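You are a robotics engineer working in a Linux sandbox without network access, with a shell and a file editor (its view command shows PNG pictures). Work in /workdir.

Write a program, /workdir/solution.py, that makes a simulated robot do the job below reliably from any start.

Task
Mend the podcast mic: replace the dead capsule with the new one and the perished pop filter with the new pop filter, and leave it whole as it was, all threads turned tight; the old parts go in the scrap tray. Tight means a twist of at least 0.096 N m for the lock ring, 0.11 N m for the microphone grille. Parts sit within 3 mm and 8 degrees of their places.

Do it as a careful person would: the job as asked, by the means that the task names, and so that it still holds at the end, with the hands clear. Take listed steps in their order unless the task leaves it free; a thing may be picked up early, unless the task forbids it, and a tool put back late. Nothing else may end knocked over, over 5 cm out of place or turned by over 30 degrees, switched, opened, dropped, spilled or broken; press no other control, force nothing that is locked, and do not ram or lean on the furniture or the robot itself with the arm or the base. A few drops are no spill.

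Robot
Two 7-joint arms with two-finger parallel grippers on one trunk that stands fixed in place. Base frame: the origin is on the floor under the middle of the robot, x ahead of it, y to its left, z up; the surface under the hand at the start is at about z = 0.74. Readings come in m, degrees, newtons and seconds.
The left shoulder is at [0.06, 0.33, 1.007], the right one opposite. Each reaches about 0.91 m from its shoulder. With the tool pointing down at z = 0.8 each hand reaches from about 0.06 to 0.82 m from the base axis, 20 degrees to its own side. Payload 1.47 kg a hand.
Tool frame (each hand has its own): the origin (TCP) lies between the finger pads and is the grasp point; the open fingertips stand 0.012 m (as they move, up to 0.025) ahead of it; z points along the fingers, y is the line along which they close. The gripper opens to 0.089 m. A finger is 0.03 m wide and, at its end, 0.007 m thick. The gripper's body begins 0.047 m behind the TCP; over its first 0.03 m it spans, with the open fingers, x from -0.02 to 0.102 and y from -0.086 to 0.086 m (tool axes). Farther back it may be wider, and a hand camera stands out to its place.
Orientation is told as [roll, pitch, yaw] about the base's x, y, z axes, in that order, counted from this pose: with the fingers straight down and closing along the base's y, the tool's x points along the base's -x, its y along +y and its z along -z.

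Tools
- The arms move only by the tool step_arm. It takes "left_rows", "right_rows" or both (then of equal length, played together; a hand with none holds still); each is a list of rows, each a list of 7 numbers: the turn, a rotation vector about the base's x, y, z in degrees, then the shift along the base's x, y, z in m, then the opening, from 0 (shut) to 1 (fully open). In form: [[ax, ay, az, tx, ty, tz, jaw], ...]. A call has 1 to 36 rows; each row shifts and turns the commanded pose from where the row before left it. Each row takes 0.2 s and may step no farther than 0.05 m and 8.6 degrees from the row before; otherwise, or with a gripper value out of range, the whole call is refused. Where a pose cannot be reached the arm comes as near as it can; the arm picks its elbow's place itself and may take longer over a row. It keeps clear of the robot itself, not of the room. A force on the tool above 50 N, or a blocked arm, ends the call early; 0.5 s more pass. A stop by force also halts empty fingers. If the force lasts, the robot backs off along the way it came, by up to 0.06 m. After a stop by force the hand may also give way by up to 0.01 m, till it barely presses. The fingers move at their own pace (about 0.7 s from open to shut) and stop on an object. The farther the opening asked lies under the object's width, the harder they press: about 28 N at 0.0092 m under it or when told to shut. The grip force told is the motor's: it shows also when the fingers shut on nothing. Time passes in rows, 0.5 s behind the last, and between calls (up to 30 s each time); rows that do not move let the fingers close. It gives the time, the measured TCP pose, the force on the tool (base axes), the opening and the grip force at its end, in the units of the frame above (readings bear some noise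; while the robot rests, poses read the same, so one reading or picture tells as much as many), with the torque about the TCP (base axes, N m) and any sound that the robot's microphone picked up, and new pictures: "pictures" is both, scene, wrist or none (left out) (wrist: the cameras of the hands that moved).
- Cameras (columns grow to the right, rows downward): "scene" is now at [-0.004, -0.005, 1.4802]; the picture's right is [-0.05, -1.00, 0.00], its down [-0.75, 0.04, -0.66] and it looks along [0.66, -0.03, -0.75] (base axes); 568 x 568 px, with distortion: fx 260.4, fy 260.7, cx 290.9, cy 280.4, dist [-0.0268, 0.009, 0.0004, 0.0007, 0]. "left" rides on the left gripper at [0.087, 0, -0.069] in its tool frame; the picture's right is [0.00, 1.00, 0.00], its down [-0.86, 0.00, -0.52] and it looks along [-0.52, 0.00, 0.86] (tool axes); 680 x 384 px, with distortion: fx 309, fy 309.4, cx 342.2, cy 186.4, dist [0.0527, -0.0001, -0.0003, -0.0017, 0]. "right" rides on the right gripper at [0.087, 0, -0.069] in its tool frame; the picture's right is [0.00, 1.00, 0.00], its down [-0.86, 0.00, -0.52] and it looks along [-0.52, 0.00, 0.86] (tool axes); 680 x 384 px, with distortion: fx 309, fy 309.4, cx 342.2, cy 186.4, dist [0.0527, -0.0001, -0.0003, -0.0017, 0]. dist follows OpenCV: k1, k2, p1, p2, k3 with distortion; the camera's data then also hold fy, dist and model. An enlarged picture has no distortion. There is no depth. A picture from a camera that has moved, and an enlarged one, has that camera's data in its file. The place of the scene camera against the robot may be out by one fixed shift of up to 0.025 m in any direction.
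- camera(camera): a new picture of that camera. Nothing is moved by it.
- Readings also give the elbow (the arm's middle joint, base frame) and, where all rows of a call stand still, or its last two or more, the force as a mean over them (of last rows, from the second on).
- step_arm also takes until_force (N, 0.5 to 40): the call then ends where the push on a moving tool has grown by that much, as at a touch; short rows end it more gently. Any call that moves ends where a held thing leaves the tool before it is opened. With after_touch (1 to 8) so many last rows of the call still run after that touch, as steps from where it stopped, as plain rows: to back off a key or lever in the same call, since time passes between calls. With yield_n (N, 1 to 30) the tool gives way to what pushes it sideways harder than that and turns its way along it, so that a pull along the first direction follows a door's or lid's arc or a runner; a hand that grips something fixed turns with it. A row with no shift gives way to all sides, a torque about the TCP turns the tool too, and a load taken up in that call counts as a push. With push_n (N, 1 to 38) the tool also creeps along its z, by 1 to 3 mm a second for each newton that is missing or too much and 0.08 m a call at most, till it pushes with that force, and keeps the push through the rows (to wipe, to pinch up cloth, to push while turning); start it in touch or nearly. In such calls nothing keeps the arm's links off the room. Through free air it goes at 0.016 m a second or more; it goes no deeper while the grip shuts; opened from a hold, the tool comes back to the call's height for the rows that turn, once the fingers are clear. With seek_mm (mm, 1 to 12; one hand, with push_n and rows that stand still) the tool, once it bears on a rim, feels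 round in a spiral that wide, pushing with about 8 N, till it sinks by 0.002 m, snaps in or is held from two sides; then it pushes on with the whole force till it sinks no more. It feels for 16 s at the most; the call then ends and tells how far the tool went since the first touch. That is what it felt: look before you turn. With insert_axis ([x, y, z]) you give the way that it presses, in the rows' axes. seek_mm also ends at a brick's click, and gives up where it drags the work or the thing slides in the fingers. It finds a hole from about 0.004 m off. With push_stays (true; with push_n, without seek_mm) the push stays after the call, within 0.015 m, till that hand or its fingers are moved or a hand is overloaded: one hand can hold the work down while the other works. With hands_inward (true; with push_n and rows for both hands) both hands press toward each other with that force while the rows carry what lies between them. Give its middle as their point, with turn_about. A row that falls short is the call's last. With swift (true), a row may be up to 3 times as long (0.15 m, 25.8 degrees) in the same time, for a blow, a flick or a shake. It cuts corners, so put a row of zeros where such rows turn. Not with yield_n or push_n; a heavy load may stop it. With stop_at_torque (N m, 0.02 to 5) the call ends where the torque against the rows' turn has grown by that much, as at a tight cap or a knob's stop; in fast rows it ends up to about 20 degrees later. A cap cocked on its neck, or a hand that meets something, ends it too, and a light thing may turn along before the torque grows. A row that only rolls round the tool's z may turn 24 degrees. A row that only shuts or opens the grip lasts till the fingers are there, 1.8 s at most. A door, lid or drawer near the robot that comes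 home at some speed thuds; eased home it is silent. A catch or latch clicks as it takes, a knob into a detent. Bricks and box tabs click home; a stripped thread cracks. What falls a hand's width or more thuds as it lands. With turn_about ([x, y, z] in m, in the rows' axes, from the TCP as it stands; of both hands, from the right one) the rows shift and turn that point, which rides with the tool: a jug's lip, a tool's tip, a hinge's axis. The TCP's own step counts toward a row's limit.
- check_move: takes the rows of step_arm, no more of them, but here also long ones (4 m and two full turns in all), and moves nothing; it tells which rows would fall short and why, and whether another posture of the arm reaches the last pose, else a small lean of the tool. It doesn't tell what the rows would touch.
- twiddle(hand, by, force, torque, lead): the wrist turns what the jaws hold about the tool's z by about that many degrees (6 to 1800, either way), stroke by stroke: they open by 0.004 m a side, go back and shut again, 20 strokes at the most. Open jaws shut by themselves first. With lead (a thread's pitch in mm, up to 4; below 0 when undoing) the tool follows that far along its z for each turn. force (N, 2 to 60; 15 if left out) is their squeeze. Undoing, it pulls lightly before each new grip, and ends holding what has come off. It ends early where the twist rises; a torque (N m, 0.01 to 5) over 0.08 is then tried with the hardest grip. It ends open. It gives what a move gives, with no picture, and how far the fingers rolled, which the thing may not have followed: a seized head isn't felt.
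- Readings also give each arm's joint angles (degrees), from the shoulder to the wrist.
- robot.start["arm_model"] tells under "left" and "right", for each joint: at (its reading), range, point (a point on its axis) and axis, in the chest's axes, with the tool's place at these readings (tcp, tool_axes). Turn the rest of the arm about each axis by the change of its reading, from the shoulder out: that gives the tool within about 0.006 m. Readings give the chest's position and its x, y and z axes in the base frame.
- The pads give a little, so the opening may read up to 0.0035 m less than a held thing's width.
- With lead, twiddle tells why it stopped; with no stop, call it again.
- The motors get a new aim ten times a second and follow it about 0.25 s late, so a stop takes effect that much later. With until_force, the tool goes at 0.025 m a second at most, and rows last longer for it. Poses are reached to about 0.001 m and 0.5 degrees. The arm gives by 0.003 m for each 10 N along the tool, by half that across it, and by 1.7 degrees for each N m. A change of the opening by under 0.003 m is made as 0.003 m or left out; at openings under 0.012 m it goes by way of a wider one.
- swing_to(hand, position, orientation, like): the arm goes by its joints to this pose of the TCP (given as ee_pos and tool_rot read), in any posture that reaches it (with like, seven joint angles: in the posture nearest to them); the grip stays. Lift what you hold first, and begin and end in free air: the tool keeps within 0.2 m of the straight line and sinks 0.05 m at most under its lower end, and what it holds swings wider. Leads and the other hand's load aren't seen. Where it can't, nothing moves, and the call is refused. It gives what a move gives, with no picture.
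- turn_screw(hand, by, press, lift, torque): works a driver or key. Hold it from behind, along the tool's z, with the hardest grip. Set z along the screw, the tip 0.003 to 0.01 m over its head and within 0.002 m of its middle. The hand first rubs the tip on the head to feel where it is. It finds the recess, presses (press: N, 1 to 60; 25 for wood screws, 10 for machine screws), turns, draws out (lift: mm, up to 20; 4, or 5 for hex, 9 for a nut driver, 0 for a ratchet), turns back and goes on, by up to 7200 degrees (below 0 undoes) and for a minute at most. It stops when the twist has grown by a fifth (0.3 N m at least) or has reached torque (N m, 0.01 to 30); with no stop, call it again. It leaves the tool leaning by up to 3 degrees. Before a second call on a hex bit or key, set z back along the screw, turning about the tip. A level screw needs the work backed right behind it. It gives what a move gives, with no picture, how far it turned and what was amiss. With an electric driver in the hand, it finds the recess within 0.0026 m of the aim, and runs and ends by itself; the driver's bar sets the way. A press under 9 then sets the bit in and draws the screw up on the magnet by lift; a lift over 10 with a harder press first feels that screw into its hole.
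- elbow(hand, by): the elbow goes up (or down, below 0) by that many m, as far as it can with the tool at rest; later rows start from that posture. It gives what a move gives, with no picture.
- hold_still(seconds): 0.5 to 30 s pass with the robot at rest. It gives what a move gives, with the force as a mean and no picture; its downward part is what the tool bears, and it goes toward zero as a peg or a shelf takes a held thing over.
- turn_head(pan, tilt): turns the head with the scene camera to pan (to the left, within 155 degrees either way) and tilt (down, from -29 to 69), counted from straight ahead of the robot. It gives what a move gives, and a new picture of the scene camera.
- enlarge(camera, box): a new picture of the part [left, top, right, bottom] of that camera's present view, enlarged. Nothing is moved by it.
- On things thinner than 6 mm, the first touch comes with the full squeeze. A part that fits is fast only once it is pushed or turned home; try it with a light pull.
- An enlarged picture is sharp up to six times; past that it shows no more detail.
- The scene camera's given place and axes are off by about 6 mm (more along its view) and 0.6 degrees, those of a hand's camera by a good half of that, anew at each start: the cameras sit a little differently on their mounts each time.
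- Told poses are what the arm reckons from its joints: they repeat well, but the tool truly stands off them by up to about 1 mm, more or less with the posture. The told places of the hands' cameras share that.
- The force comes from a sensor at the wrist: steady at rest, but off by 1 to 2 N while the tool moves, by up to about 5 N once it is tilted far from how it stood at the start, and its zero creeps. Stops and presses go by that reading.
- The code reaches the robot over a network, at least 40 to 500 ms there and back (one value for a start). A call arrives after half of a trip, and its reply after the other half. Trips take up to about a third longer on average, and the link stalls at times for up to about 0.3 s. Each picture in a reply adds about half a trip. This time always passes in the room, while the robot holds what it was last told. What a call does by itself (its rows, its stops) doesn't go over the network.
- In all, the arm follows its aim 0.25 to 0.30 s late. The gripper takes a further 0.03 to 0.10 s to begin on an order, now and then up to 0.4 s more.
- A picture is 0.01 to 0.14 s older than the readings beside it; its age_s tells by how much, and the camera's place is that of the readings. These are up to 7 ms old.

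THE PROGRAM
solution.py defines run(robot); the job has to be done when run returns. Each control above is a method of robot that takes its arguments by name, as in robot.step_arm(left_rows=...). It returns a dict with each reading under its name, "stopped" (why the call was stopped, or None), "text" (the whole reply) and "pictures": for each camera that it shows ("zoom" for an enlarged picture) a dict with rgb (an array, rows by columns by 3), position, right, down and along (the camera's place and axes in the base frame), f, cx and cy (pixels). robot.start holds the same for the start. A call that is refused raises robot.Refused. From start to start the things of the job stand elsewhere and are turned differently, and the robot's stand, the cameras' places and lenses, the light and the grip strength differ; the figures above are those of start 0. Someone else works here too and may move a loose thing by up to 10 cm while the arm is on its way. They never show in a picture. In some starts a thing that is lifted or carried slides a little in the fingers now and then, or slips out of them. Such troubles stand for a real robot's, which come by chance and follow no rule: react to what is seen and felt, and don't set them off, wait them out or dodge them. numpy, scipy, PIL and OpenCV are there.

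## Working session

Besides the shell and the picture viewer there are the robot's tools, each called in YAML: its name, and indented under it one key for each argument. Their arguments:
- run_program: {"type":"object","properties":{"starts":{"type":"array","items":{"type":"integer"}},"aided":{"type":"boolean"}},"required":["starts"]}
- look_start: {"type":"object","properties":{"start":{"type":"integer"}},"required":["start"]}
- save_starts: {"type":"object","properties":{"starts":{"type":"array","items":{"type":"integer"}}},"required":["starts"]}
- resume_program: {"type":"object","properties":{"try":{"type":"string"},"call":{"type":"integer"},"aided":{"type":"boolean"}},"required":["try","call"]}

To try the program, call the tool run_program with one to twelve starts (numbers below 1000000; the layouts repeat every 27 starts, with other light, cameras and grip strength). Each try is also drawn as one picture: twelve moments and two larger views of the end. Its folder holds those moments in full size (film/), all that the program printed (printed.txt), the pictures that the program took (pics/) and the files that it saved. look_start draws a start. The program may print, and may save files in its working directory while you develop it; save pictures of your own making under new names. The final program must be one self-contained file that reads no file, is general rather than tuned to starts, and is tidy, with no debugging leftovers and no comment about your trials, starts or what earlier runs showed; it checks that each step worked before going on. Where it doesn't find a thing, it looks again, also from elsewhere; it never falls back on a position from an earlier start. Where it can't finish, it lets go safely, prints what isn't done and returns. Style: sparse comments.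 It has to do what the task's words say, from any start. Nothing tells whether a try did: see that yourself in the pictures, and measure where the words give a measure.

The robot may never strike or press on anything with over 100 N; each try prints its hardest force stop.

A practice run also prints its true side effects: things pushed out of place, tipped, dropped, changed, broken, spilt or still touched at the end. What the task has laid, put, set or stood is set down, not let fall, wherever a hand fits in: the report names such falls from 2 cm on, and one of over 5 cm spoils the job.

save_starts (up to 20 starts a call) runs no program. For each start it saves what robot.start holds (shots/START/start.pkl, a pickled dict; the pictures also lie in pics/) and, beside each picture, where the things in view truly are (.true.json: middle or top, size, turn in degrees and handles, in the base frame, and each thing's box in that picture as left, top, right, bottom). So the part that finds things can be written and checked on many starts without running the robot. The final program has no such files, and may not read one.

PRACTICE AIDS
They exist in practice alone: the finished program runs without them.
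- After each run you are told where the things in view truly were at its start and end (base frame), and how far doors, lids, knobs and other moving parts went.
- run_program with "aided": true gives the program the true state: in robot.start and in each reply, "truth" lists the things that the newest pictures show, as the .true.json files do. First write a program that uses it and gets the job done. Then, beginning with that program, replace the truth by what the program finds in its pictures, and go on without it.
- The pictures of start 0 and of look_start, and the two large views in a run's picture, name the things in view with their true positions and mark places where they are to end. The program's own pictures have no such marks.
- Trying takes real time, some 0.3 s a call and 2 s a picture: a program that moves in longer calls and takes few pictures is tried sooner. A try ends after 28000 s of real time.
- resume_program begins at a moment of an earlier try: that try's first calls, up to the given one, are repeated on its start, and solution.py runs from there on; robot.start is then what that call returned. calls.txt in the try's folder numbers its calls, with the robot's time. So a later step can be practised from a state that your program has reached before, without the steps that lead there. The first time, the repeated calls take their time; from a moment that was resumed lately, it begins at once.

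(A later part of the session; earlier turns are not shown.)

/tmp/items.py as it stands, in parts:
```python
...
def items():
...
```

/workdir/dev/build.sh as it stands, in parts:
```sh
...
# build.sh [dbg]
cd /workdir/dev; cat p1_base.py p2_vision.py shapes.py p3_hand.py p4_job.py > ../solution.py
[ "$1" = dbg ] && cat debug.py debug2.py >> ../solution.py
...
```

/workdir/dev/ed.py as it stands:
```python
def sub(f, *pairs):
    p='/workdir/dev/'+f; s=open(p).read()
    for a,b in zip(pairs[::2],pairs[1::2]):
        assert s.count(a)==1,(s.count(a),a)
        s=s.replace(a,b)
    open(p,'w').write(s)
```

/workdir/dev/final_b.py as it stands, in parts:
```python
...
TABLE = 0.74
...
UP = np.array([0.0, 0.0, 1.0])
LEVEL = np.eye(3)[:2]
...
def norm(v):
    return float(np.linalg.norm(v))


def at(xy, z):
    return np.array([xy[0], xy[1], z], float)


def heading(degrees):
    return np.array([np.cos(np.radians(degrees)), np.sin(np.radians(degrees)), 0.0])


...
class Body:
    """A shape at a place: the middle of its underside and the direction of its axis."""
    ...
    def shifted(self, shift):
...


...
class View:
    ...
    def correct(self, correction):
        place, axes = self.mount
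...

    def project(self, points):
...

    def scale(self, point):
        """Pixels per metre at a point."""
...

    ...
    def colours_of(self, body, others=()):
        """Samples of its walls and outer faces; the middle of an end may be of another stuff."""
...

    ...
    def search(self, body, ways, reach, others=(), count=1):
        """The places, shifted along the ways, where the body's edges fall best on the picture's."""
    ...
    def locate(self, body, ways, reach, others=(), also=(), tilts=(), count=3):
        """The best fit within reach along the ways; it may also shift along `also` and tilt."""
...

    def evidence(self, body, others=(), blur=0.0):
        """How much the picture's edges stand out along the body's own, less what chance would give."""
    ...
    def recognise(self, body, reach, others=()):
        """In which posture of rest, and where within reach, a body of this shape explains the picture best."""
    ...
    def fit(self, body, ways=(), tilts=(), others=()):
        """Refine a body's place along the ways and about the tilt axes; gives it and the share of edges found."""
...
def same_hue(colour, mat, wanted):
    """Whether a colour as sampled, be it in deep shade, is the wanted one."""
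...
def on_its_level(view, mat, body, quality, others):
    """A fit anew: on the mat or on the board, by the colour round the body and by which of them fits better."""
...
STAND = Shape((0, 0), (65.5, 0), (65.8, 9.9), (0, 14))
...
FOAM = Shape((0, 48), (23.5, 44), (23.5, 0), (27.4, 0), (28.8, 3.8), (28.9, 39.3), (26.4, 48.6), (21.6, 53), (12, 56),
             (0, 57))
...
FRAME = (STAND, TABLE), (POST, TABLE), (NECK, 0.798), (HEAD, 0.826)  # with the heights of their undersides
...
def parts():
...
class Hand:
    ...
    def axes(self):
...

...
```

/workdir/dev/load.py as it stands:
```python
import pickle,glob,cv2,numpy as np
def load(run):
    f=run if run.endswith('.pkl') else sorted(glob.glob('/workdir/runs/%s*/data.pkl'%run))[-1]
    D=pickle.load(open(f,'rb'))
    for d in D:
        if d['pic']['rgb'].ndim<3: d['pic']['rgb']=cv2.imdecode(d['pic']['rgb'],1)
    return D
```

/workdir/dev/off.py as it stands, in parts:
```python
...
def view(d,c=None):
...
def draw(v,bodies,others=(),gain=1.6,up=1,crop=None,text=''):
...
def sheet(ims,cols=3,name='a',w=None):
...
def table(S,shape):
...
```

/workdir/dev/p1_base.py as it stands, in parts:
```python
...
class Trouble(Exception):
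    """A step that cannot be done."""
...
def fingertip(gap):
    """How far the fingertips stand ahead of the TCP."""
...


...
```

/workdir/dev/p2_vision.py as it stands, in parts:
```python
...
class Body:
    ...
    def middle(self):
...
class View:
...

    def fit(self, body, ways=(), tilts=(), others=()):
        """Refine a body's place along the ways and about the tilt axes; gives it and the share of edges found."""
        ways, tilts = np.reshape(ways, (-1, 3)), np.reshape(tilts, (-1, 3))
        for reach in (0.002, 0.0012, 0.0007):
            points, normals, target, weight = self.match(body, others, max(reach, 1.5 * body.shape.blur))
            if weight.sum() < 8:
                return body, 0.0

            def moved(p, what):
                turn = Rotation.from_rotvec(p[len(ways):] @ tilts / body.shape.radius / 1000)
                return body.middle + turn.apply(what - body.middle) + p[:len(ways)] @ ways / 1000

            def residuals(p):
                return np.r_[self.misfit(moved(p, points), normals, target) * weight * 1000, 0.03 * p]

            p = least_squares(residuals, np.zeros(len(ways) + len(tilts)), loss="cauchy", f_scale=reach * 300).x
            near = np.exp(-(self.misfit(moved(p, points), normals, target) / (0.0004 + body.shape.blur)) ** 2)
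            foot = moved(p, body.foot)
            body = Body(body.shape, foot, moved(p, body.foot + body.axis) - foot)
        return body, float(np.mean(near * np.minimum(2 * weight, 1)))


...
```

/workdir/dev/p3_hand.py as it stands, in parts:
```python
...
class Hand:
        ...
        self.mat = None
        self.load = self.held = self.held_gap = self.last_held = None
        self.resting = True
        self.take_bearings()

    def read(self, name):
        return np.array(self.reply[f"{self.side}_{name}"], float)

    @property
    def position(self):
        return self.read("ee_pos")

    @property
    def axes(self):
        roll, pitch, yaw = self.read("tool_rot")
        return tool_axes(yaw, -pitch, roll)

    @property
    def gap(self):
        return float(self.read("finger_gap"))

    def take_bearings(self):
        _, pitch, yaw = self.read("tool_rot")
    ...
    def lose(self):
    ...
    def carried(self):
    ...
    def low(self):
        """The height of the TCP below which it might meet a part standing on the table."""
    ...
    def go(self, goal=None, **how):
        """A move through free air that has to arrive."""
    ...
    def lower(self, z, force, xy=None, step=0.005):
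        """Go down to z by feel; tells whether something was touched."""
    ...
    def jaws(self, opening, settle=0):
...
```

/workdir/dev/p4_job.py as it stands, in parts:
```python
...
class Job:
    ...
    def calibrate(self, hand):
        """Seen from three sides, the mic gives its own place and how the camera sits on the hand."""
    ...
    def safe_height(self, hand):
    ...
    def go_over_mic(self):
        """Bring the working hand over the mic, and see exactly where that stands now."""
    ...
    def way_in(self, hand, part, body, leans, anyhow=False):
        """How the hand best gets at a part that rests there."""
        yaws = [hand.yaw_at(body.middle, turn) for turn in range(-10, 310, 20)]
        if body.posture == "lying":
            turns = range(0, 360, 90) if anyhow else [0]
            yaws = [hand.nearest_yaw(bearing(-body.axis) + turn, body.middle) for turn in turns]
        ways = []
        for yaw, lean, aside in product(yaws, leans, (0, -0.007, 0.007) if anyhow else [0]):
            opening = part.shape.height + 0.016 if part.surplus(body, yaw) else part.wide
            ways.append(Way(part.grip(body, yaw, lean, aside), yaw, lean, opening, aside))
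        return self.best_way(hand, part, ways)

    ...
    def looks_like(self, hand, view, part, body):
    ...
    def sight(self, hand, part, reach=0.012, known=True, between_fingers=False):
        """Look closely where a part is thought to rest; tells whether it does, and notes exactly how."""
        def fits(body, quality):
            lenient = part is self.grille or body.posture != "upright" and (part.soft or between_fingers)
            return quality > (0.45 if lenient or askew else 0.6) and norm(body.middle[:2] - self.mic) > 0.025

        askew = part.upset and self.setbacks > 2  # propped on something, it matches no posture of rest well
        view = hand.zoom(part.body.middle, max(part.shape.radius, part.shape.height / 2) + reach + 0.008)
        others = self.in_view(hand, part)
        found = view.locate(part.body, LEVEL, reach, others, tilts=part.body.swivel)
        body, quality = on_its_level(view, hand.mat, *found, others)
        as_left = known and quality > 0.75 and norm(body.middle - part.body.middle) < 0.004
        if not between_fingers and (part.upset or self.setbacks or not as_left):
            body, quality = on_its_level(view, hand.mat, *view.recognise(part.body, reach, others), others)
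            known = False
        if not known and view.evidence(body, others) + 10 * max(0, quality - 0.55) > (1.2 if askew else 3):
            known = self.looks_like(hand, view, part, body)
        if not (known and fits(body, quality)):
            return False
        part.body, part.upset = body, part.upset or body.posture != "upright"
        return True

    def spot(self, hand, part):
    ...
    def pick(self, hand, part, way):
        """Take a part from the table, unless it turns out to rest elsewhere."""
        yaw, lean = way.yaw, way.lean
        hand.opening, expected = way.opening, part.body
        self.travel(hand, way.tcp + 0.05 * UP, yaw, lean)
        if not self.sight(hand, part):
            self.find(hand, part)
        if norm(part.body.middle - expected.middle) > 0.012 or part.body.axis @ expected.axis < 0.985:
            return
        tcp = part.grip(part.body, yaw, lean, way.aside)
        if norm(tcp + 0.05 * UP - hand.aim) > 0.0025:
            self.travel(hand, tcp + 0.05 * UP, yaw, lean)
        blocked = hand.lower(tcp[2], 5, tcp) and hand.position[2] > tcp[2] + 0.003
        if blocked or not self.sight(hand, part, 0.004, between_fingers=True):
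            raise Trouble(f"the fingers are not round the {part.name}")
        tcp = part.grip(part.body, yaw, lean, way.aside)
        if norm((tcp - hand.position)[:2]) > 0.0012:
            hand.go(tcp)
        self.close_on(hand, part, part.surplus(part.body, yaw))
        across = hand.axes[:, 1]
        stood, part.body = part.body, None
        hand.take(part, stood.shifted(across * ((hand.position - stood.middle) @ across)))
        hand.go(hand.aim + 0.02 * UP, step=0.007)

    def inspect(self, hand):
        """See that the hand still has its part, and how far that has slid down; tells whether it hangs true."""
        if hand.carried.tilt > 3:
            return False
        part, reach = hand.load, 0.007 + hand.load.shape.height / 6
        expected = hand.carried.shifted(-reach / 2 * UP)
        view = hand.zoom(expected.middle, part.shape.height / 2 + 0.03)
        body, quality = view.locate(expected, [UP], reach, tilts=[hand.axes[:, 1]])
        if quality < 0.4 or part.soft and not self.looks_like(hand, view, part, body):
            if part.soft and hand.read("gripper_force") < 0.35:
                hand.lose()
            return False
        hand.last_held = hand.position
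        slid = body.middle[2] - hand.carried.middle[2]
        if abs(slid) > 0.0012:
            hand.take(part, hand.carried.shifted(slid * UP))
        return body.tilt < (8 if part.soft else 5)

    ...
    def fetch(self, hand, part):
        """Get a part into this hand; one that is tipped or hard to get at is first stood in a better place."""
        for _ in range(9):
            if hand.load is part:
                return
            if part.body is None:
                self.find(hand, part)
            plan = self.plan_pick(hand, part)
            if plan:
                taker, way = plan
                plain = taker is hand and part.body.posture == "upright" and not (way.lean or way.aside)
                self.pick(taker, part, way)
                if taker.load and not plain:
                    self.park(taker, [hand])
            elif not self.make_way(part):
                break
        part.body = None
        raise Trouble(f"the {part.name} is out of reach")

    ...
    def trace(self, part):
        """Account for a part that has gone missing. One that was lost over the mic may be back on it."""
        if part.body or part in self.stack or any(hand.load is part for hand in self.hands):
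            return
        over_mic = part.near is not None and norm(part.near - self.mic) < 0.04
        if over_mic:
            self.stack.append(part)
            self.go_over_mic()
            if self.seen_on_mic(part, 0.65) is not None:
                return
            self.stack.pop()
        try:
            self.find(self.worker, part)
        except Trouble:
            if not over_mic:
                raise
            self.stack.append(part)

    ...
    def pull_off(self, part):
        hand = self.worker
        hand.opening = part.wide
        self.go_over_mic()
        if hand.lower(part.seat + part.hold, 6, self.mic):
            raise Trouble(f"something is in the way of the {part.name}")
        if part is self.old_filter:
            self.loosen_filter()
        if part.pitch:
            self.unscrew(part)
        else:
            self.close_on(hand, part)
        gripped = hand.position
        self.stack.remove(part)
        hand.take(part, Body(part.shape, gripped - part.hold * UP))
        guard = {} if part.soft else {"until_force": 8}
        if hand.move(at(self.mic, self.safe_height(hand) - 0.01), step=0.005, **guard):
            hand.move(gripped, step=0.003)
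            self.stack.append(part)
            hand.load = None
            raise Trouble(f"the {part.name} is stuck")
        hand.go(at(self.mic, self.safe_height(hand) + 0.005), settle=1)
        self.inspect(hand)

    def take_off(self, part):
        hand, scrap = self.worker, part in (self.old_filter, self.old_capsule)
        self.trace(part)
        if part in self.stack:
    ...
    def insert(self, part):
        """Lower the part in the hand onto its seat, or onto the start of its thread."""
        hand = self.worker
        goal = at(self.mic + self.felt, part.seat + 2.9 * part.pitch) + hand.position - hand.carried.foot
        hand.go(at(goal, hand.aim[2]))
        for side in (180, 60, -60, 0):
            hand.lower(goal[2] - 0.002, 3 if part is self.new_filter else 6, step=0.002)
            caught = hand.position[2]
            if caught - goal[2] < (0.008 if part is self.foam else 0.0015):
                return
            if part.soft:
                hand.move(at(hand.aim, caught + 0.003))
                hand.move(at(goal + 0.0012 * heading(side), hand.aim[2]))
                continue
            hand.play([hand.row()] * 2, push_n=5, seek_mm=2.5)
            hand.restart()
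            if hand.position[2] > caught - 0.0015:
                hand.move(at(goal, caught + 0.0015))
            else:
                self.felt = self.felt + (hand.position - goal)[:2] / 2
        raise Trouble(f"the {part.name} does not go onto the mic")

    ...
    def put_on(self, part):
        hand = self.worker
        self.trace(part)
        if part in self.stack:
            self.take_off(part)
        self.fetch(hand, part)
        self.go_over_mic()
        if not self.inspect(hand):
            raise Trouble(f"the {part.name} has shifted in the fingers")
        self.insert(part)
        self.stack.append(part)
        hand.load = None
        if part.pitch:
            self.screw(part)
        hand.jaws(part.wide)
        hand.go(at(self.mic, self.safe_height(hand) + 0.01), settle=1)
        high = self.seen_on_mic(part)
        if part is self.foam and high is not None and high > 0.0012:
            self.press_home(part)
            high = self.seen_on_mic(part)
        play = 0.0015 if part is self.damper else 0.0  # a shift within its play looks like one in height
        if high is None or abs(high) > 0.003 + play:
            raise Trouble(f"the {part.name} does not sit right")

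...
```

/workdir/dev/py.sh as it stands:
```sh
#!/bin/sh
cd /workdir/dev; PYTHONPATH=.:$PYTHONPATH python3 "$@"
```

View /workdir/pics/a.png

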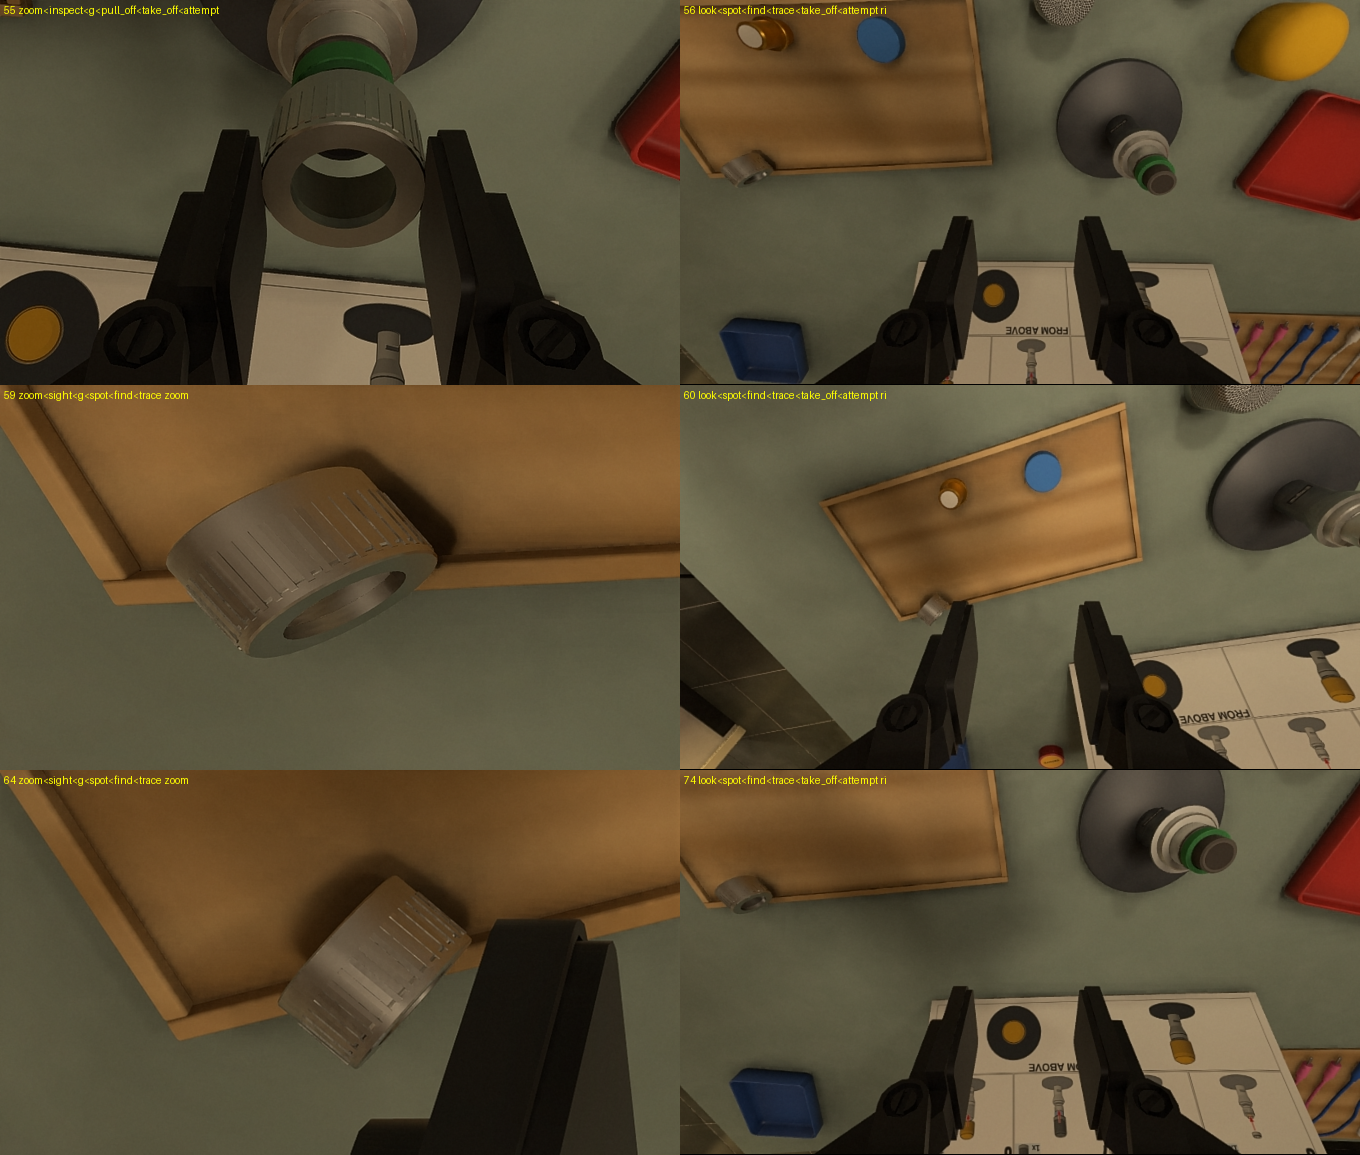

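```bash
cd /workdir; grep -n -B8 "raised the lock ring slipped" runs/049_start12/log.txt | cut -c1-330 | head -30; echo; grep -n -B6 "INSPECT dead capsule" runs/061_start12/log.txt | cut -c1-200 | head -16; echo; cat dev/off.py | head -60; cat dev/debug2.py
```

```text
331-266 467.2 enlarge R box=[181,117,437,261] pic86 @zoom<sight<g<pick<fetch<put_on
332-# SIGHT lock ring True [0.41, 0.1887, 0.74] err[-1.0, -1.3, 0.6] tilt0 q0.87 d[0.1, 0.0, 0.0] t0.0
333-267 471.4 step_arm R n11 turn[-0.0,0.0,-0.0] shift[0.3,0.0,-49.9] jaw0.0510 until_force=5 -> p[0.4096,0.1882,0.7673] r[0.0,0.0,51.1] F[0.0,0.1,0.2] M[-0.02,0.01,0.0] gap0.0513 g0.1 j[44,45,15,87,-14,50,-167] @move<lower<pick<fetch<put_on<attempt
334-268 471.4 enlarge R box=[162,182,436,337] pic87 @zoom<sight<g<pick<fetch<put_on
335-# SIGHT lock ring True [0.4097, 0.1886, 0.74] err[-1.3, -1.4, 0.6] tilt0 q0.85 d[-0.4, -0.1, 0.0] t0.0
336-269 474.2 step_arm R n1 turn[0.0,0.0,0.0] shift[0.0,0.0,0.0] jaw0.0280 -> p[0.4096,0.1884,0.768] r[0.0,-0.1,51.1] F[0.1,0.0,0.2] M[0.0,0.04,0.0] gap0.0348 g26.5 j[44,45,15,87,-14,50,-167] @jaws<close_on<pick<fetch<put_on<attempt
337-270 475.6 step_arm R n3 turn[0.0,0.0,0.0] shift[0.0,0.0,20.0] jaw0.0280 -> p[0.4093,0.1888,0.7883] r[0.0,-0.1,51.1] F[0.4,0.3,0.0] M[-0.05,0.07,0.0] gap0.0348 g26.2 j[44,43,16,87,-14,52,-167] @move<go<pick<fetch<put_on<attempt
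338-271 477.7 step_arm R n5 turn[-0.0,0.0,0.0] shift[0.0,0.0,125.6] jaw0.0280 -> p[0.4096,0.1889,0.9134] r[0.0,0.0,51.1] F[0.1,0.2,0.1] M[-0.03,0.03,0.0] gap0.0279 g0.0 j[44,34,17,80,-10,67,-169] STOP stopped in row 5 (right hand): the held thing left the tool; the commanded pose is now the measured one EXTRA {'heard': 'thud','s
339:# !! go_over_mic raised the lock ring slipped out of the fingers

203-# MIC [0.4793, -0.0236] true [0.48, -0.022, 0.795] yaw -39.0 q0.93 d[0.2, -0.1, 0.0] t0.0
204-165 298.7 step_arm R n10 turn[-0.0,0.1,-0.0] shift[0.1,0.0,-45.0] jaw0.0436 until_force=6 -> p[0.4797,-0.0233,0.8797] r[0.0,0.0,21.3] F[0.2,0.5,0.4] M[-0.08,0.03,0.0] gap0.0436 g0.1 j[30,15,6,113,
205-166 300.6 step_arm R n1 turn[0.0,0.0,0.0] shift[0.0,0.0,0.0] jaw0.0140 -> p[0.4796,-0.0233,0.8798] r[0.0,0.0,21.3] F[0.1,0.7,0.3] M[-0.1,0.02,0.0] gap0.0209 g24.2 j[30,15,6,113,-2,52,-164] @jaws<c
206-167 302.2 step_arm R n4 turn[0.0,0.0,0.0] shift[0.0,0.0,16.3] jaw0.0140 until_force=8 -> p[0.4792,-0.0234,0.8968] r[0.0,0.0,21.3] F[0.2,0.3,-0.1] M[-0.05,0.04,-0.01] gap0.0209 g24.1 j[30,14,6,112,
207-168 303.4 step_arm R n2 turn[0.0,0.0,0.0] shift[0.0,0.0,15.0] jaw0.0140 -> p[0.4786,-0.0231,0.9115] r[0.0,0.0,21.3] F[0.3,0.5,0.0] M[-0.08,0.04,-0.01] gap0.0209 g23.8 j[30,12,7,111,-2,57,-164] @mo
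208-169 303.4 enlarge R box=[136,121,542,350] pic56 @zoom<inspect<g<pull_off<take_off<attempt
209:# INSPECT dead capsule True held [0.0, 0.0, 56.0] err[-1.4, -1.1, 0.3] tilt0 q0.84 d[-0.2, -0.1, -5.4] t0.6
210-170 305.2 step_arm R n1 turn[0.0,0.0,0.0] shift[0.0,0.0,7.0] jaw0.0140 -> p[0.4795,-0.0233,0.9183] r[0.0,0.0,21.3] F[0.4,0.5,-0.1] M[-0.08,0.06,-0.01] gap0.0209 g23.2 j[30,12,7,110,-2,58,-164] @mo
211-171 307.2 step_arm R n6 turn[0.0,0.0,5.2] shift[-86.2,110.4,0.0] jaw0.0140 -> p[0.393,0.0874,0.9184] r[-0.2,0.0,26.5] F[0.5,0.4,-0.1] M[-0.06,0.08,-0.01] gap0.0209 g23.5 j[39,15,14,106,-4,59,-152]
212-172 307.2 camera R pic57 @look<set_down<park<g<take_off<attempt
213-173 307.2 enlarge R box=[151,112,527,325] pic58 @zoom<inspect<g<set_down<park<g
214:# INSPECT dead capsule True held [0.0, 0.0, 56.0] err[-0.9, -0.7, 0.2] tilt0 q0.86 d[-0.1, -0.0, 6.8] t0.3
--
231-186 336.3 step_arm L n1 turn[0.0,0.0,0.0] shift[0.0,0.0,0.0] jaw0.0140 -> p[0.3942,0.0877,0.7843] r[-0.1,0.2,-10.8] F[0.0,0.1,0.3] M[0.0,-0.01,0.0] gap0.0209 g23.4 j[45,9,-9,141,3,30,-157] @jaws<c
232-187 337.7 step_arm L n3 turn[0.0,0.0,0.0] shift[0.0,0.0,20.0] jaw0.0140 -> p[0.3939,0.088,0.804] r[-0.1,0.2,-10.8] F[0.1,-0.1,-0.2] M[0.03,0.01,0.0] gap0.0209 g23.6 j[45,6,-9,140,2,34,-156] @move<
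233-188 339.4 step_arm L n4 turn[0.0,-0.0,-0.0] shift[0.0,0.0,102.6] jaw0.0140 -> p[0.394,0.0878,0.9074] r[-0.1,0.2,-10.8] F[0.1,0.2,0.2] M[-0.04,0.0,0.0] gap0.0209 g23.2 j[44,-6,-8,134,-1,52,-154] @m

"""offline helpers"""
import sys,os,json,glob; sys.path.insert(0,'/workdir/dev')
from load import load
from PIL import Image
for f in ('p1_base','p2_vision','shapes'):
    if os.path.exists(f'/workdir/dev/{f}.py'): exec(compile(open(f'/workdir/dev/{f}.py').read(),f,'exec'))
np.set_printoptions(precision=2,suppress=True,linewidth=170)
CAMERA=np.array([0.087,0,-0.069]); CAMERA_AXES=np.array([[0.0,1.0,0.0],[-0.855,0.0,-0.5186],[-0.5186,0.0,0.855]])
def view(d,c=None):
    c=d.get('correction',np.zeros(6)) if c is None else c
    r=d['rot']; return View(d['pic'],d['pos'],tool_axes(r[2],-r[1],r[0]),d['gap'],d.get('mount',(CAMERA,CAMERA_AXES.T)),c)
def draw(v,bodies,others=(),gain=1.6,up=1,crop=None,text=''):
    im=np.clip(v.rgb*gain,0,255).astype(np.uint8)
    if up!=1: im=cv2.resize(im,None,fx=up,fy=up,interpolation=cv2.INTER_CUBIC)
    for b in bodies:
        P,N=v.edges(b,[o for o in list(bodies)+list(others) if o is not b])
        for u in v.project(P): cv2.circle(im,tuple(((u+.5)*up*8-4).round().astype(int)),8,(255,0,255),-1,cv2.LINE_AA,3)
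    if crop is not None:
        c=(v.project(bodies[0].middle)*up).astype(int); h=int(crop*v.scale(bodies[0].middle)*up)
        im=cv2.resize(cv2.getRectSubPix(im,(2*h,2*h),(float(c[0]),float(c[1]))),(440,440),interpolation=cv2.INTER_AREA)
    cv2.putText(im,text,(3,14),0,0.45,(255,255,0),1)
    return im
def sheet(ims,cols=3,name='a',w=None):
    if w: ims=[cv2.resize(i,(w,int(i.shape[0]*w/i.shape[1])),interpolation=cv2.INTER_AREA) for i in ims]
    h=max(i.shape[0] for i in ims); w=max(i.shape[1] for i in ims)
    W=np.zeros((h*((len(ims)+cols-1)//cols),w*min(cols,len(ims)),3),np.uint8)
    for k,i in enumerate(ims): W[h*(k//cols):h*(k//cols)+i.shape[0],w*(k%cols):w*(k%cols)+i.shape[1]]=i
    Image.fromarray(W).save(f'/workdir/pics/{name}.png')
XY=np.eye(3)[:2]
def rough(views,m):
    A=[];b=[]
    for v in views:
        v.correct(np.zeros(6)); f=v.search(Body(FOAM,at(m,0.846)),np.eye(3),0.02); f,q=v.fit(f,np.eye(3))
        A.append(np.hstack([np.eye(3)[:,:2],-v.tool])); b.append(f.foot-UP*0.846)
    p=np.linalg.lstsq(np.vstack(A),np.concatenate(b),rcond=None)[0]
    return p[:2],np.r_[p[2:],0,0,0]
def stats(v,b,others=()):
    P,N,T,W=v.match(b,others,0.0015); e=v.misfit(P,N,T)*1000
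    L=(P-b.foot)@b.axes; out=np.sign(((v.project(P+0.001*(L*[1,1,0]/np.hypot(L[:,0],L[:,1])[:,None])@b.axes.T)-v.project(P))*N).sum(1))
    eye=(v.eye-b.foot)@b.axes; ang=np.abs(wrapped(np.degrees(np.arctan2(L[:,1],L[:,0])-np.arctan2(eye[1],eye[0]))))
    return np.c_[np.hypot(L[:,0],L[:,1])*1000,L[:,2]*1000,ang,-e*out,W]
def table(S,shape):
    S=np.vstack(S); used=np.zeros(len(S),bool)
    for r,z in shape.corners*1000:
        k=(abs(S[:,0]-r)<0.02)&(abs(S[:,1]-z)<0.02); used|=k
        if k.any(): print('  r%.1f z%.1f'%(r,z),' '.join('%3d:%5.2f(%d w%.1f)'%(a,np.median(S[j,3]),j.sum(),S[j,4].mean()) for a in range(0,180,30) for j in [k&(S[:,2]>=a)&(S[:,2]<a+30.01)] if j.any()))
    k=~used
    if k.any(): print('  sides',' '.join('z%d:%5.2f(%d w%.1f)'%(a,np.median(S[j,3]),j.sum(),S[j,4].mean()) for a in range(0,70,8) for j in [k&(S[:,1]>=a)&(S[:,1]<a+8)] if j.any()))

_TN = {'grille': 'microphone grille'}
def _truth(part):
    t = SPY.now.get(_TN.get(part.name, part.name))
    return t
def _wrap(cls, name, after):
    f = getattr(cls, name)
    def g(self, *a, **k):
        try: r = f(self, *a, **k)
        except Trouble as e:
            SPY.note('!!', name, 'raised', e); raise
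        try: after(self, r, *a, **k)
        except Exception as e: SPY.note('debug error', name, repr(e))
        return r
    setattr(cls, name, g)
_Q = []
def _loc(self, r, body, *a, **k): _Q.append('q%.2f d%s t%.1f' % (r[1], np.round((r[0].foot - body.foot) * 1000, 1).tolist(), r[0].tilt))
_wrap(View, 'locate', _loc)
_wrap(View, 'recognise', lambda s, r, body, reach, others=(): _Q.append('REC %s q%.2f e%.1f' % (r[0].posture, r[1], s.evidence(r[0], others))))
def _ll(self, r, hand, view, part, body):
    c = view.colours_of(body, self.in_view(hand, part)) - hand.mat
    _Q.append('col%s n%d %s' % (np.round(np.median(c, 0).astype(float), 2).tolist() if len(c) else None, len(c), r))
_wrap(Job, 'looks_like', _ll)
def _q():
    s = ' | '.join(_Q); _Q.clear(); return s
def _err(part, body):
    t = _truth(part)
    if t is None or body is None: return 'truth? ' + ('unseen' if t is None else str((t['centre'], t['tilt'])))
    return 'err%s tilt%s' % (np.round((body.middle - t['centre']) * 1000, 1).tolist(), t['tilt'])
_wrap(Job, 'sight', lambda s, r, hand, part, *a, **k: SPY.note('SIGHT', part.name, r, part.body.posture, round(bearing(part.body.axis)), part.body.middle, _err(part, part.body), _q()))
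_wrap(Job, 'inspect', lambda s, r, hand: SPY.note('INSPECT', hand.load.name, r, 'held', np.round(hand.held.foot * 1000, 1), _err(hand.load, hand.carried), _q()))
_wrap(Job, 'seen_on_mic', lambda s, r, part, *a: SPY.note('ONMIC', part.name, r, _err(part, s.on_mic(part)), _q()))
def _mic(s):
    t = SPY.now.get('podcast mic'); return 'true %s yaw %s' % (t['centre'], t['yaw']) if t else ''
_wrap(Job, 'go_over_mic', lambda s, r: SPY.note('MIC', s.mic, _mic(s), _q()))
_wrap(Job, 'calibrate', lambda s, r, hand: SPY.note('CALIB', hand.side, hand.correction * 1000, s.mic, _mic(s), _q()))
_wrap(Job, 'survey', lambda s, r: SPY.note('SURVEY mic', s.mic, 'tray', s.tray, *[h.mat.astype(float) for h in s.hands]))
_wrap(Job, 'screw', lambda s, r, part: SPY.note('SCREW', part.name, r))
def _park(s, r, hand, *a):
    SPY.data.append(dict(tag='map', pic=dict(rgb=np.dstack([s.free * np.uint8(200)] * 3)), call=SPY.n))
_wrap(Job, 'park', _park)
_cal = calibrate
def calibrate(*a, **k):
    r = _cal(*a, **k); _Q.append('apart %s' % (np.round((r[1][0].foot - r[1][1].foot)[:2] * 1000, 1))); return r
_att = Job.attempt
def _attempt(self, step, *a):
    SPY.note('==== STEP', step.__name__, *[p.name for p in a], 't', SPY.t, 'call', SPY.n); return _att(self, step, *a)
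Job.attempt = _attempt
_STATES = {}
def _b2(b): return None if b is None else (b.foot.tolist(), b.axis.tolist())
def _state(j):
    return dict(mic=None if j.mic is None else np.array(j.mic).tolist(), tray=j.tray and (float(j.tray.doubt), j.tray.middle.tolist(), j.tray.long_side.tolist()), worker=j.worker and j.worker.side,
        free=np.packbits(j.free).tobytes(), stack=[p.name for p in j.stack], parts={p.name: (_b2(p.body), None if p.near is None else list(p.near)) for p in j.parts},
        hands=[dict(correction=h.correction.tolist(), mat=None if h.mat is None else h.mat.tolist(), resting=h.resting, load=h.load and h.load.name, held=_b2(h.held) if h.load else None, opening=float(h.opening)) for h in j.hands])
_att2 = Job.attempt
def _attempt2(self, step, *a):
    _STATES[SPY.n - 1] = (step.__name__, [p.name for p in a], _state(self)); _pickle.dump(_STATES, open('states.pkl', 'wb'))
    return _att2(self, step, *a)
Job.attempt = _attempt2
```

```bash
cd /workdir/dev; cat > /tmp/s.py <<'EOF'
from load import load
import numpy as np, glob, re
for run in ['064_start1','064_start6','064_start9','065_start1','065_start6','065_start9','066_start19','067_start19','072_start17','072_start26','069_start23','062_start19','058','059']:
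    try: D=load(run)
    except Exception as e: print(run,e); continue
    seen={}
    for i,d in enumerate(D):
        if 'truth' not in d: continue
        for n,t in d['truth'].items():
            if n in ('lock ring','damping ring','resonator cap','dead capsule','new capsule','new pop filter','perished pop filter','foam windshield','microphone grille') and t['centre'][2]<0.80:
                tl=t['tilt']
                if min(abs(tl-r) for r in (0,90,180,99 if 'capsule' in n else 0))>6 and 'sight' in d['tag']:
                    seen.setdefault((n,tuple(np.round(t['centre'],2)),round(tl/5)*5),[]).append(i)
    print(run,{k:(len(v),v[:3]) for k,v in seen.items()})
EOF
./py.sh /tmp/s.py 2>&1 | sed 's/np.float64//g' | cut -c1-600; python3 - <<'EOF'
import sys; sys.path.insert(0,'/workdir/dev')
from load import load
D=load('072_start17'); print(D[59]['truth']['lock ring'])
EOF
```

```text
064_start1 {}
064_start6 {}
064_start9 {('dead capsule', ((0.61), (0.55), (0.77)), 20): (19, [70, 71, 73])}
065_start1 {}
065_start6 {}
065_start9 {}
066_start19 {}
067_start19 {('perished pop filter', ((0.55), (0.28), (0.76)), 30): (307, [3, 4, 7]), ('resonator cap', ((0.63), (0.04), (0.75)), 45): (299, [18, 19, 21])}
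072_start17 {('lock ring', ((0.72), (-0.47), (0.77)), 75): (64, [57, 58, 59])}
072_start26 {}
069_start23 {}
062_start19 {}
058 {}
059 {}
{'name': 'lock ring', 'centre': [0.72, -0.472, 0.766], 'size': [0.035, 0.035, 0.021], 'yaw': -52.0, 'tilt': 74, 'foot_top_z': [0.745, 0.787]}
```

```bash
cd /workdir/dev; cat > /tmp/prop.py <<'EOF'
import sys; sys.path.insert(0,'/workdir/dev')
from off import *
import time
from multiprocessing import Pool
P={p.name:p for p in parts()}
def propped(self, body, reach, others=()):
    ray = body.middle - self.eye
    found = []
    for tilt, angle in product((25, 50, 72, 108, 130, 155), range(0, 360, 20)):
        axis = np.sin(np.radians(tilt)) * heading(angle) + np.cos(np.radians(tilt)) * UP
        guess = Body(body.shape, body.middle - axis * body.shape.height / 2, axis)
        found += self.search(guess.shifted(ray * (TABLE + 0.004 - guess.bottom) / ray[2]), LEVEL, reach, others)
    fits = []
    for guess in sorted(found, key=lambda b: -self.evidence(b, others, 0.0008))[:8]:
        for _ in range(2):
            guess, quality = self.fit(guess, np.eye(3), guess.axes.T[:2], others)
        fits.append((guess, quality))
    return fits
def job(a):
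    run,name,i,d=a
    v=view(d); shape=P[name].shape
    c=np.array(v.rgb.shape[1::-1])/2; ray=v.axes@np.r_[(c-v.centre)/v.focal,1]
    m=v.eye+ray*(TABLE+shape.height/2-v.eye[2])/ray[2]
    b=Body(shape,at(m,TABLE)); T=np.array(d['all'][name]['centre'])
    off=norm(v.project(T)-c)/v.scale(T)
    t=time.time(); fits=propped(v,b,0.015); t=time.time()-t
    fits=[(f,q,v.evidence(f)) for f,q in fits]
    ok=[x for x in fits if TABLE-0.004<x[0].bottom<TABLE+0.016] or fits
    f,q,e=max(ok,key=lambda x:x[2])
    r,rq=on_its_level(v,d['mat'],*v.recognise(b,0.015),())
    col=v.colours_of(f); hue=len(col)>5 and same_hue(np.median(col,0),d['mat'],P[name].colour)
    s='%s %s %d off%.0f | prop q%.2f e%.1f tilt%.0f(%d) bot%.3f err%s hue%d | rest q%.2f e%.1f %s | %.0fs'%(run,name[:8],i,off*1000,q,e,f.tilt,d['all'][name]['tilt'],f.bottom,np.round((f.middle-T)*1000),hue,rq,v.evidence(r),r.posture,t)
    return s,draw(v,[f],text='%d q%.2f e%.1f'%(i,q,e),gain=1.3),off
if __name__=='__main__':
    J=[]
    for run,names in (('072_start17',['lock ring']),('067_start19',['perished pop filter','resonator cap']),('064_start9',['dead capsule'])):
        D=load(run)
        for name in names:
            pos=[];neg=[];last=[]
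            for i,d in enumerate(D):
                if 'sight' in d['tag'] and name in d.get('all',{}) and d['all'][name]['centre'][2]<.8 and 15<d['all'][name]['tilt']<80:
                    if 'correction' not in d or len(d['correction'])!=5: continue
                    v=view(d); T=np.array(d['all'][name]['centre']); off=norm(v.project(T)-np.array(v.rgb.shape[1::-1])/2)/v.scale(T)
                    key=np.r_[v.eye,v.centre/3000]
                    if any(norm(key-k)<0.02 for k in last): continue
                    last.append(key); (pos if off<0.02 else neg).append((run,name,i,d))
            J+=pos[:6]+neg[:5]
    with Pool(4) as p: R=p.map(job,J)
    for s,im,off in R: print(s)
    sheet([im for s,im,off in R if off<0.02],4,w=400)
EOF
nproc; ./py.sh /tmp/prop.py
```

```text
2
072_start17 lock rin 59 off8 | prop q0.88 e6.5 tilt74(74) bot0.745 err[ 2. -0. -1.] hue1 | rest q0.56 e1.6 lying | 31s
072_start17 lock rin 64 off7 | prop q0.79 e4.9 tilt108(74) bot0.747 err[-1.  1.  1.] hue1 | rest q0.52 e1.3 lying | 19s
072_start17 lock rin 78 off12 | prop q0.85 e6.2 tilt74(74) bot0.746 err[ 2. -0. -1.] hue1 | rest q0.43 e1.3 lying | 24s
072_start17 lock rin 57 off398 | prop q0.22 e-0.1 tilt73(74) bot0.750 err[-94. 368.   3.] hue1 | rest q0.30 e0.1 lying | 29s
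072_start17 lock rin 58 off351 | prop q0.31 e0.2 tilt103(74) bot0.743 err[-23. 350.  -4.] hue1 | rest q0.26 e0.2 lying | 28s
072_start17 lock rin 61 off403 | prop q0.23 e-0.8 tilt110(74) bot0.742 err[-95. 357.  -4.] hue1 | rest q0.14 e-0.5 lying | 29s
072_start17 lock rin 62 off372 | prop q0.34 e-0.8 tilt71(74) bot0.737 err[-41. 338.  -9.] hue1 | rest q0.24 e0.2 lying | 27s
072_start17 lock rin 63 off419 | prop q0.33 e2.2 tilt57(74) bot0.755 err[-15. 386.   9.] hue1 | rest q0.33 e0.3 lying | 32s
067_start19 perished 3 off356 | prop q0.33 e0.9 tilt71(30) bot0.748 err[-102. -346.    7.] hue0 | rest q0.36 e1.1 lying | 20s
067_start19 perished 4 off351 | prop q0.44 e1.7 tilt26(30) bot0.745 err[-113. -358.    0.] hue0 | rest q0.50 e1.6 lying | 16s
067_start19 perished 7 off312 | prop q0.40 e1.0 tilt49(30) bot0.746 err[ -64. -303.    4.] hue0 | rest q0.32 e0.7 upright | 20s
067_start19 perished 8 off298 | prop q0.53 e2.6 tilt124(30) bot0.747 err[ -66. -322.    5.] hue0 | rest q0.35 e0.5 upright | 18s
067_start19 perished 9 off288 | prop q0.58 e2.7 tilt135(30) bot0.749 err[ -84. -308.    6.] hue0 | rest q0.63 e1.3 lying | 16s
067_start19 resonato 18 off3 | prop q0.99 e8.0 tilt43(43) bot0.743 err[0. 1. 3.] hue1 | rest q0.55 e3.2 lying | 20s
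067_start19 resonato 19 off3 | prop q0.99 e7.5 tilt43(43) bot0.742 err[-1.  1.  2.] hue1 | rest q0.54 e2.5 upright | 19s
067_start19 resonato 23 off3 | prop q0.96 e7.5 tilt43(43) bot0.743 err[-1.  2.  3.] hue1 | rest q0.41 e1.3 lying | 19s
067_start19 resonato 28 off5 | prop q0.83 e7.5 tilt46(43) bot0.743 err[-1. -2.  4.] hue1 | rest q0.38 e1.8 lying | 19s
067_start19 resonato 38 off13 | prop q0.99 e7.0 tilt43(43) bot0.741 err[-2.  5.  1.] hue1 | rest q0.40 e1.4 lying | 18s
067_start19 resonato 43 off2 | prop q0.99 e7.7 tilt43(43) bot0.743 err[-0.  0.  3.] hue1 | rest q0.46 e1.9 lying | 18s
067_start19 resonato 24 off188 | prop q0.45 e3.2 tilt49(43) bot0.738 err[210. 132.  -1.] hue1 | rest q0.28 e0.9 upright | 17s
067_start19 resonato 25 off153 | prop q0.49 e5.6 tilt49(43) bot0.745 err[196.  16.   5.] hue1 | rest q0.35 e2.1 lying | 21s
067_start19 resonato 26 off220 | prop q0.72 e0.7 tilt51(43) bot0.742 err[ 179. -229.    3.] hue1 | rest q0.50 e1.9 lying | 15s
067_start19 resonato 29 off131 | prop q0.00 e-inf tilt25(43) bot0.744 err[196.  35.   1.] hue0 | rest q0.00 e-inf upright | 5s
067_start19 resonato 30 off98 | prop q0.62 e2.4 tilt55(43) bot0.667 err[-76. -36. -72.] hue1 | rest q0.20 e-0.4 lying | 20s
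064_start9 dead cap 70 off785 | prop q0.36 e0.9 tilt23(21) bot0.753 err[ 233. -636.    2.] hue1 | rest q0.38 e1.9 lying | 25s
064_start9 dead cap 73 off653 | prop q0.39 e2.8 tilt126(21) bot0.751 err[ 241. -630.   -3.] hue1 | rest q0.28 e1.4 flipped | 21s
064_start9 dead cap 74 off642 | prop q0.34 e3.2 tilt30(21) bot0.744 err[ 237. -611.   -8.] hue1 | rest q0.19 e0.7 lying | 29s
064_start9 dead cap 76 off482 | prop q0.44 e1.2 tilt77(21) bot0.743 err[ 234. -513.  -15.] hue1 | rest q0.32 e0.4 lying | 17s
064_start9 dead cap 77 off484 | prop q0.30 e0.7 tilt155(21) bot0.746 err[ 267. -503.   -6.] hue1 | rest q0.28 e0.2 lying | 25s
```

```bash
cd /workdir/dev; cp -r /workdir/dev/p*.py /workdir/dev/shapes.py /tmp/; mkdir -p bak5; cp p1_base.py p2_vision.py shapes.py p3_hand.py p4_job.py bak5/; sed -n 272,300p p4_job.py; cat > /tmp/e.py <<'EOF'
from ed import sub
sub('p2_vision.py', '''    def fit(self, body, ways=(), tilts=(), others=()):
''', '''    def propped(self, body, reach, others=()):
        """Fits within reach for a body that leans on something low."""
        ray, guesses, fits = body.middle - self.eye, [], []
        for tilt, angle in product(np.radians([25, 50, 72, 108, 130, 155]), range(0, 360, 20)):
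            axis = np.sin(tilt) * heading(angle) + np.cos(tilt) * UP
            guess = Body(body.shape, body.middle - axis * body.shape.height / 2, axis)
            guesses += self.search(guess.shifted(ray * (TABLE + 0.004 - guess.bottom) / ray[2]), LEVEL, reach, others)
        for guess in sorted(guesses, key=lambda guess: -self.evidence(guess, others, 0.0008))[:8]:
            for _ in range(2):
                guess, quality = self.fit(guess, np.eye(3), guess.axes.T[:2], others)
            if -0.004 < guess.bottom - TABLE < 0.016 and self.evidence(guess, others) > 4:
                fits.append((guess, quality))
        return fits

    def fit(self, body, ways=(), tilts=(), others=()):
''')
sub('p4_job.py', '''            lenient = part is self.grille or body.posture != "upright" and (part.soft or between_fingers)
            return quality > (0.45 if lenient or askew else 0.6) and norm(body.middle[:2] - self.mic) > 0.025

        askew = part.upset and self.setbacks > 2  # propped on something, it matches no posture of rest well
''', '''            lenient = part is self.grille or body.tilt > 5 and (part.soft or between_fingers)
            return quality > (0.45 if lenient else 0.6) and norm(body.middle[:2] - self.mic) > 0.025

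''', '''            known = False
        if not known and view.evidence(body, others) + 10 * max(0, quality - 0.55) > (1.2 if askew else 3):
''', '''            if (part.upset or self.setbacks) and 0.3 < quality < 0.75:
                better = [fit for fit in view.propped(part.body, reach, others) if fit[1] > max(0.65, quality + 0.1)]
                body, quality = max(better, key=lambda fit: view.evidence(fit[0], others), default=(body, quality))
            known = False
        if not known and view.evidence(body, others) + 10 * max(0, quality - 0.55) > 3:
''', '''part.upset or body.posture != "upright"
        return True
''', '''part.upset or body.tilt > 5
        return True
''', '''        if body.posture == "lying":
            turns = range''', '''        if 10 < body.tilt < 170:
            turns = range''', '''plain = taker is hand and part.body.posture == "upright" and not''', '''plain = taker is hand and part.body.tilt < 1 and not''',
'''        if quality < 0.4 or part.soft and not self.looks_like(hand, view, part, body):
            if part.soft and hand.read("gripper_force") < 0.35:
                hand.lose()
            return False
''', '''        if part.soft and not self.looks_like(hand, view, part, body):
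            quality = 0
        if part.soft and quality < 0.55 and hand.read("gripper_force") < 0.35:
            hand.jaws(part.squeeze - 0.004, settle=2)  # if it is there, it pushes back
            if hand.read("gripper_force") < 0.5:
                hand.lose()
            return False
        if quality < 0.4:
            return False
''', '''        hand.go(hand.aim + 0.02 * UP, step=0.007)
''', '''        hand.go(hand.aim + 0.03 * UP, step=0.007, settle=1)
        if self.inspect(hand) and hand.barely_holds:
            hand.lower(stood.bottom + hand.position[2] - hand.carried.bottom - 0.003, 3)
            part.body, hand.load = stood, None
            raise Trouble(f"the {part.name} has slid to the fingertips")
''', '''        hand.go(at(self.mic, self.safe_height(hand) + 0.005), settle=1)
        self.inspect(hand)
''', '''        hand.go(at(self.mic, self.safe_height(hand) + 0.005), settle=1)
        if self.inspect(hand) and hand.barely_holds:
            self.insert(part)
            part.upset = True
            raise Trouble(f"the {part.name} has slid to the fingertips")
''', '''            if caught - goal[2] < (0.008 if part is self.foam else 0.0015):
                return
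''', '''            if caught - goal[2] < (0.008 if part is self.foam else 0.0015):
                self.stack.append(part)
                hand.load = None
                return
''', '''        self.insert(part)
        self.stack.append(part)
        hand.load = None
        if part.pitch:
''', '''        self.insert(part)
        if part.pitch:
''', '''        if over_mic:
            self.stack.append(part)
            self.go_over_mic()
''', '''        if over_mic or self.setbacks > 1:
            self.stack.append(part)
            self.go_over_mic()
''', '''"""Account for a part that has gone missing. One that was lost over the mic may be back on it."""''', '''"""Account for a part that has gone missing: it may be on the mic, or anywhere on the table."""''')
sub('p3_hand.py', '''    @property
    def release(self):
''', '''    @property
    def barely_holds(self):
        return fingertip(self.gap) - (self.held.foot[2] - self.held.shape.height) < 0.0045

    @property
    def release(self):
''')
EOF
./py.sh /tmp/e.py && ./build.sh && awk 'length>120' ../solution.py
```

```text
    def looks_like(self, hand, view, part, body):
        colours = view.colours_of(body, self.in_view(hand, part))
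        if len(colours) < 6:
            return False
        meshed = np.percentile(colours[:, 3], 90) > 0.16
        return (meshed or part is not self.grille) and same_hue(np.median(colours, 0), hand.mat, part.colour)

    def sight(self, hand, part, reach=0.012, known=True, between_fingers=False):
        """Look closely where a part is thought to rest; tells whether it does, and notes exactly how."""
        def fits(body, quality):
            lenient = part is self.grille or body.posture != "upright" and (part.soft or between_fingers)
            return quality > (0.45 if lenient or askew else 0.6) and norm(body.middle[:2] - self.mic) > 0.025

        askew = part.upset and self.setbacks > 2  # propped on something, it matches no posture of rest well
        view = hand.zoom(part.body.middle, max(part.shape.radius, part.shape.height / 2) + reach + 0.008)
        others = self.in_view(hand, part)
        found = view.locate(part.body, LEVEL, reach, others, tilts=part.body.swivel)
        body, quality = on_its_level(view, hand.mat, *found, others)
        as_left = known and quality > 0.75 and norm(body.middle - part.body.middle) < 0.004
        if not between_fingers and (part.upset or self.setbacks or not as_left):
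            body, quality = on_its_level(view, hand.mat, *view.recognise(part.body, reach, others), others)
            known = False
        if not known and view.evidence(body, others) + 10 * max(0, quality - 0.55) > (1.2 if askew else 3):
            known = self.looks_like(hand, view, part, body)
        if not (known and fits(body, quality)):
            return False
        part.body, part.upset = body, part.upset or body.posture != "upright"
        return True
1559 ../solution.py
```

```bash
cd /workdir; grep -h -E "^# INSPECT (damping|resonator)" runs/06[0-9]*/log.txt runs/07*/log.txt | awk '{match($0,/held \[[^]]*\]/); s=substr($0,RSTART+6,RLENGTH-7); split(s,a,", "); print $3, a[3]}' | sort | uniq -c; sed -n 42p runs/072_start17/log.txt | cut -c1-420; grep -c "calibrate raised" runs/06*/log.txt runs/07*/log.txt | grep -v ":0"; cd dev; cat > /tmp/c.py <<'EOF'
import sys; sys.path.insert(0,'/workdir/dev')
from off import *
D=load('072_start17'); views=[view(D[i],np.zeros(5)) for i in (13,14,15)]
mic=np.array([0.6724,-0.0723])
foam=Body(FOAM,at(mic,.846))
feet=[v.locate(foam,np.eye(3),0.02,count=2)[0].foot for v in views]
ways = np.vstack([np.hstack([LEVEL.T, -v.tool]) for v in views])
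rough = np.linalg.lstsq(ways, np.concatenate(feet - UP * .846), rcond=None)[0]
bodies = [Body(STAND, at(rough, TABLE)), Body(FOAM, at(rough, .846))]
c,(stand,foam)=calibrate(views,bodies,np.r_[rough[2:],0,0])
print(c*1000,stand.foot*1000,foam.foot*1000)
mic=stand.foot[:2]; oth=[Body(s,at(mic,z)) for s,z in FRAME[1:]]+[Body(FOAM,at(mic,.846))]
ims=[]
for v in views:
    v.correct(c); f,q=v.fit(stand,LEVEL,others=oth); print(q,(f.foot-stand.foot)*1000); ims.append(draw(v,[stand,foam],oth[:3],gain=1.2))
sheet(ims,3,w=520)
EOF
./py.sh /tmp/c.py
```

```text
      1 damping 22.7
      2 damping 25.2
      2 damping 26.3
      3 damping 26.4
     33 damping 26.5
      1 damping 26.6
      3 damping 26.7
      4 damping 26.8
      1 damping 26.9
      1 damping 27.1
      1 damping 27.5
      1 resonator 25.8
      1 resonator 25.9
      3 resonator 26.0
      2 resonator 26.1
     32 resonator 26.2
      2 resonator 26.3
      1 resonator 26.4
      1 resonator 26.5
      3 resonator 27.4
      4 resonator 27.8
      1 resonator 28.6
# SIGHT new capsule True upright 0 [0.5849, -0.3948, 0.7648] err[-4.1, 1.2, -0.1] tilt0 q0.97 d[4.2, -1.1, -1.2] t0.0 | q0.95 d[3.5, -1.9, 1.7] t0.0 | q0.88 d[3.3, -1.4, 1.6] t0.0 | apart [ 0.7 -0.2] | q0.35 d[-55.7, -8.4, 0.0] t0.0 | q0.62 d[-15.1, -3.7, 0.0] t0.0 | q0.87 d[8.0, 1.0, 0.0] t0.0 | REC upright q0.87 e8.7 | col[0.5, -1.12, -0.74, 0.04] n76 True
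runs/072_start17/log.txt:1
[  2.86   0.26   1.58   3.36 -16.61] [676.96 -73.83 740.  ] [676.24 -73.66 846.  ]
0.7396252397685601 [ 0.05 -0.06  0.  ]
0.7464963794342517 [-0.18  0.09  0.  ]
0.8868185095160597 [-2.05  0.67  0.  ]
```

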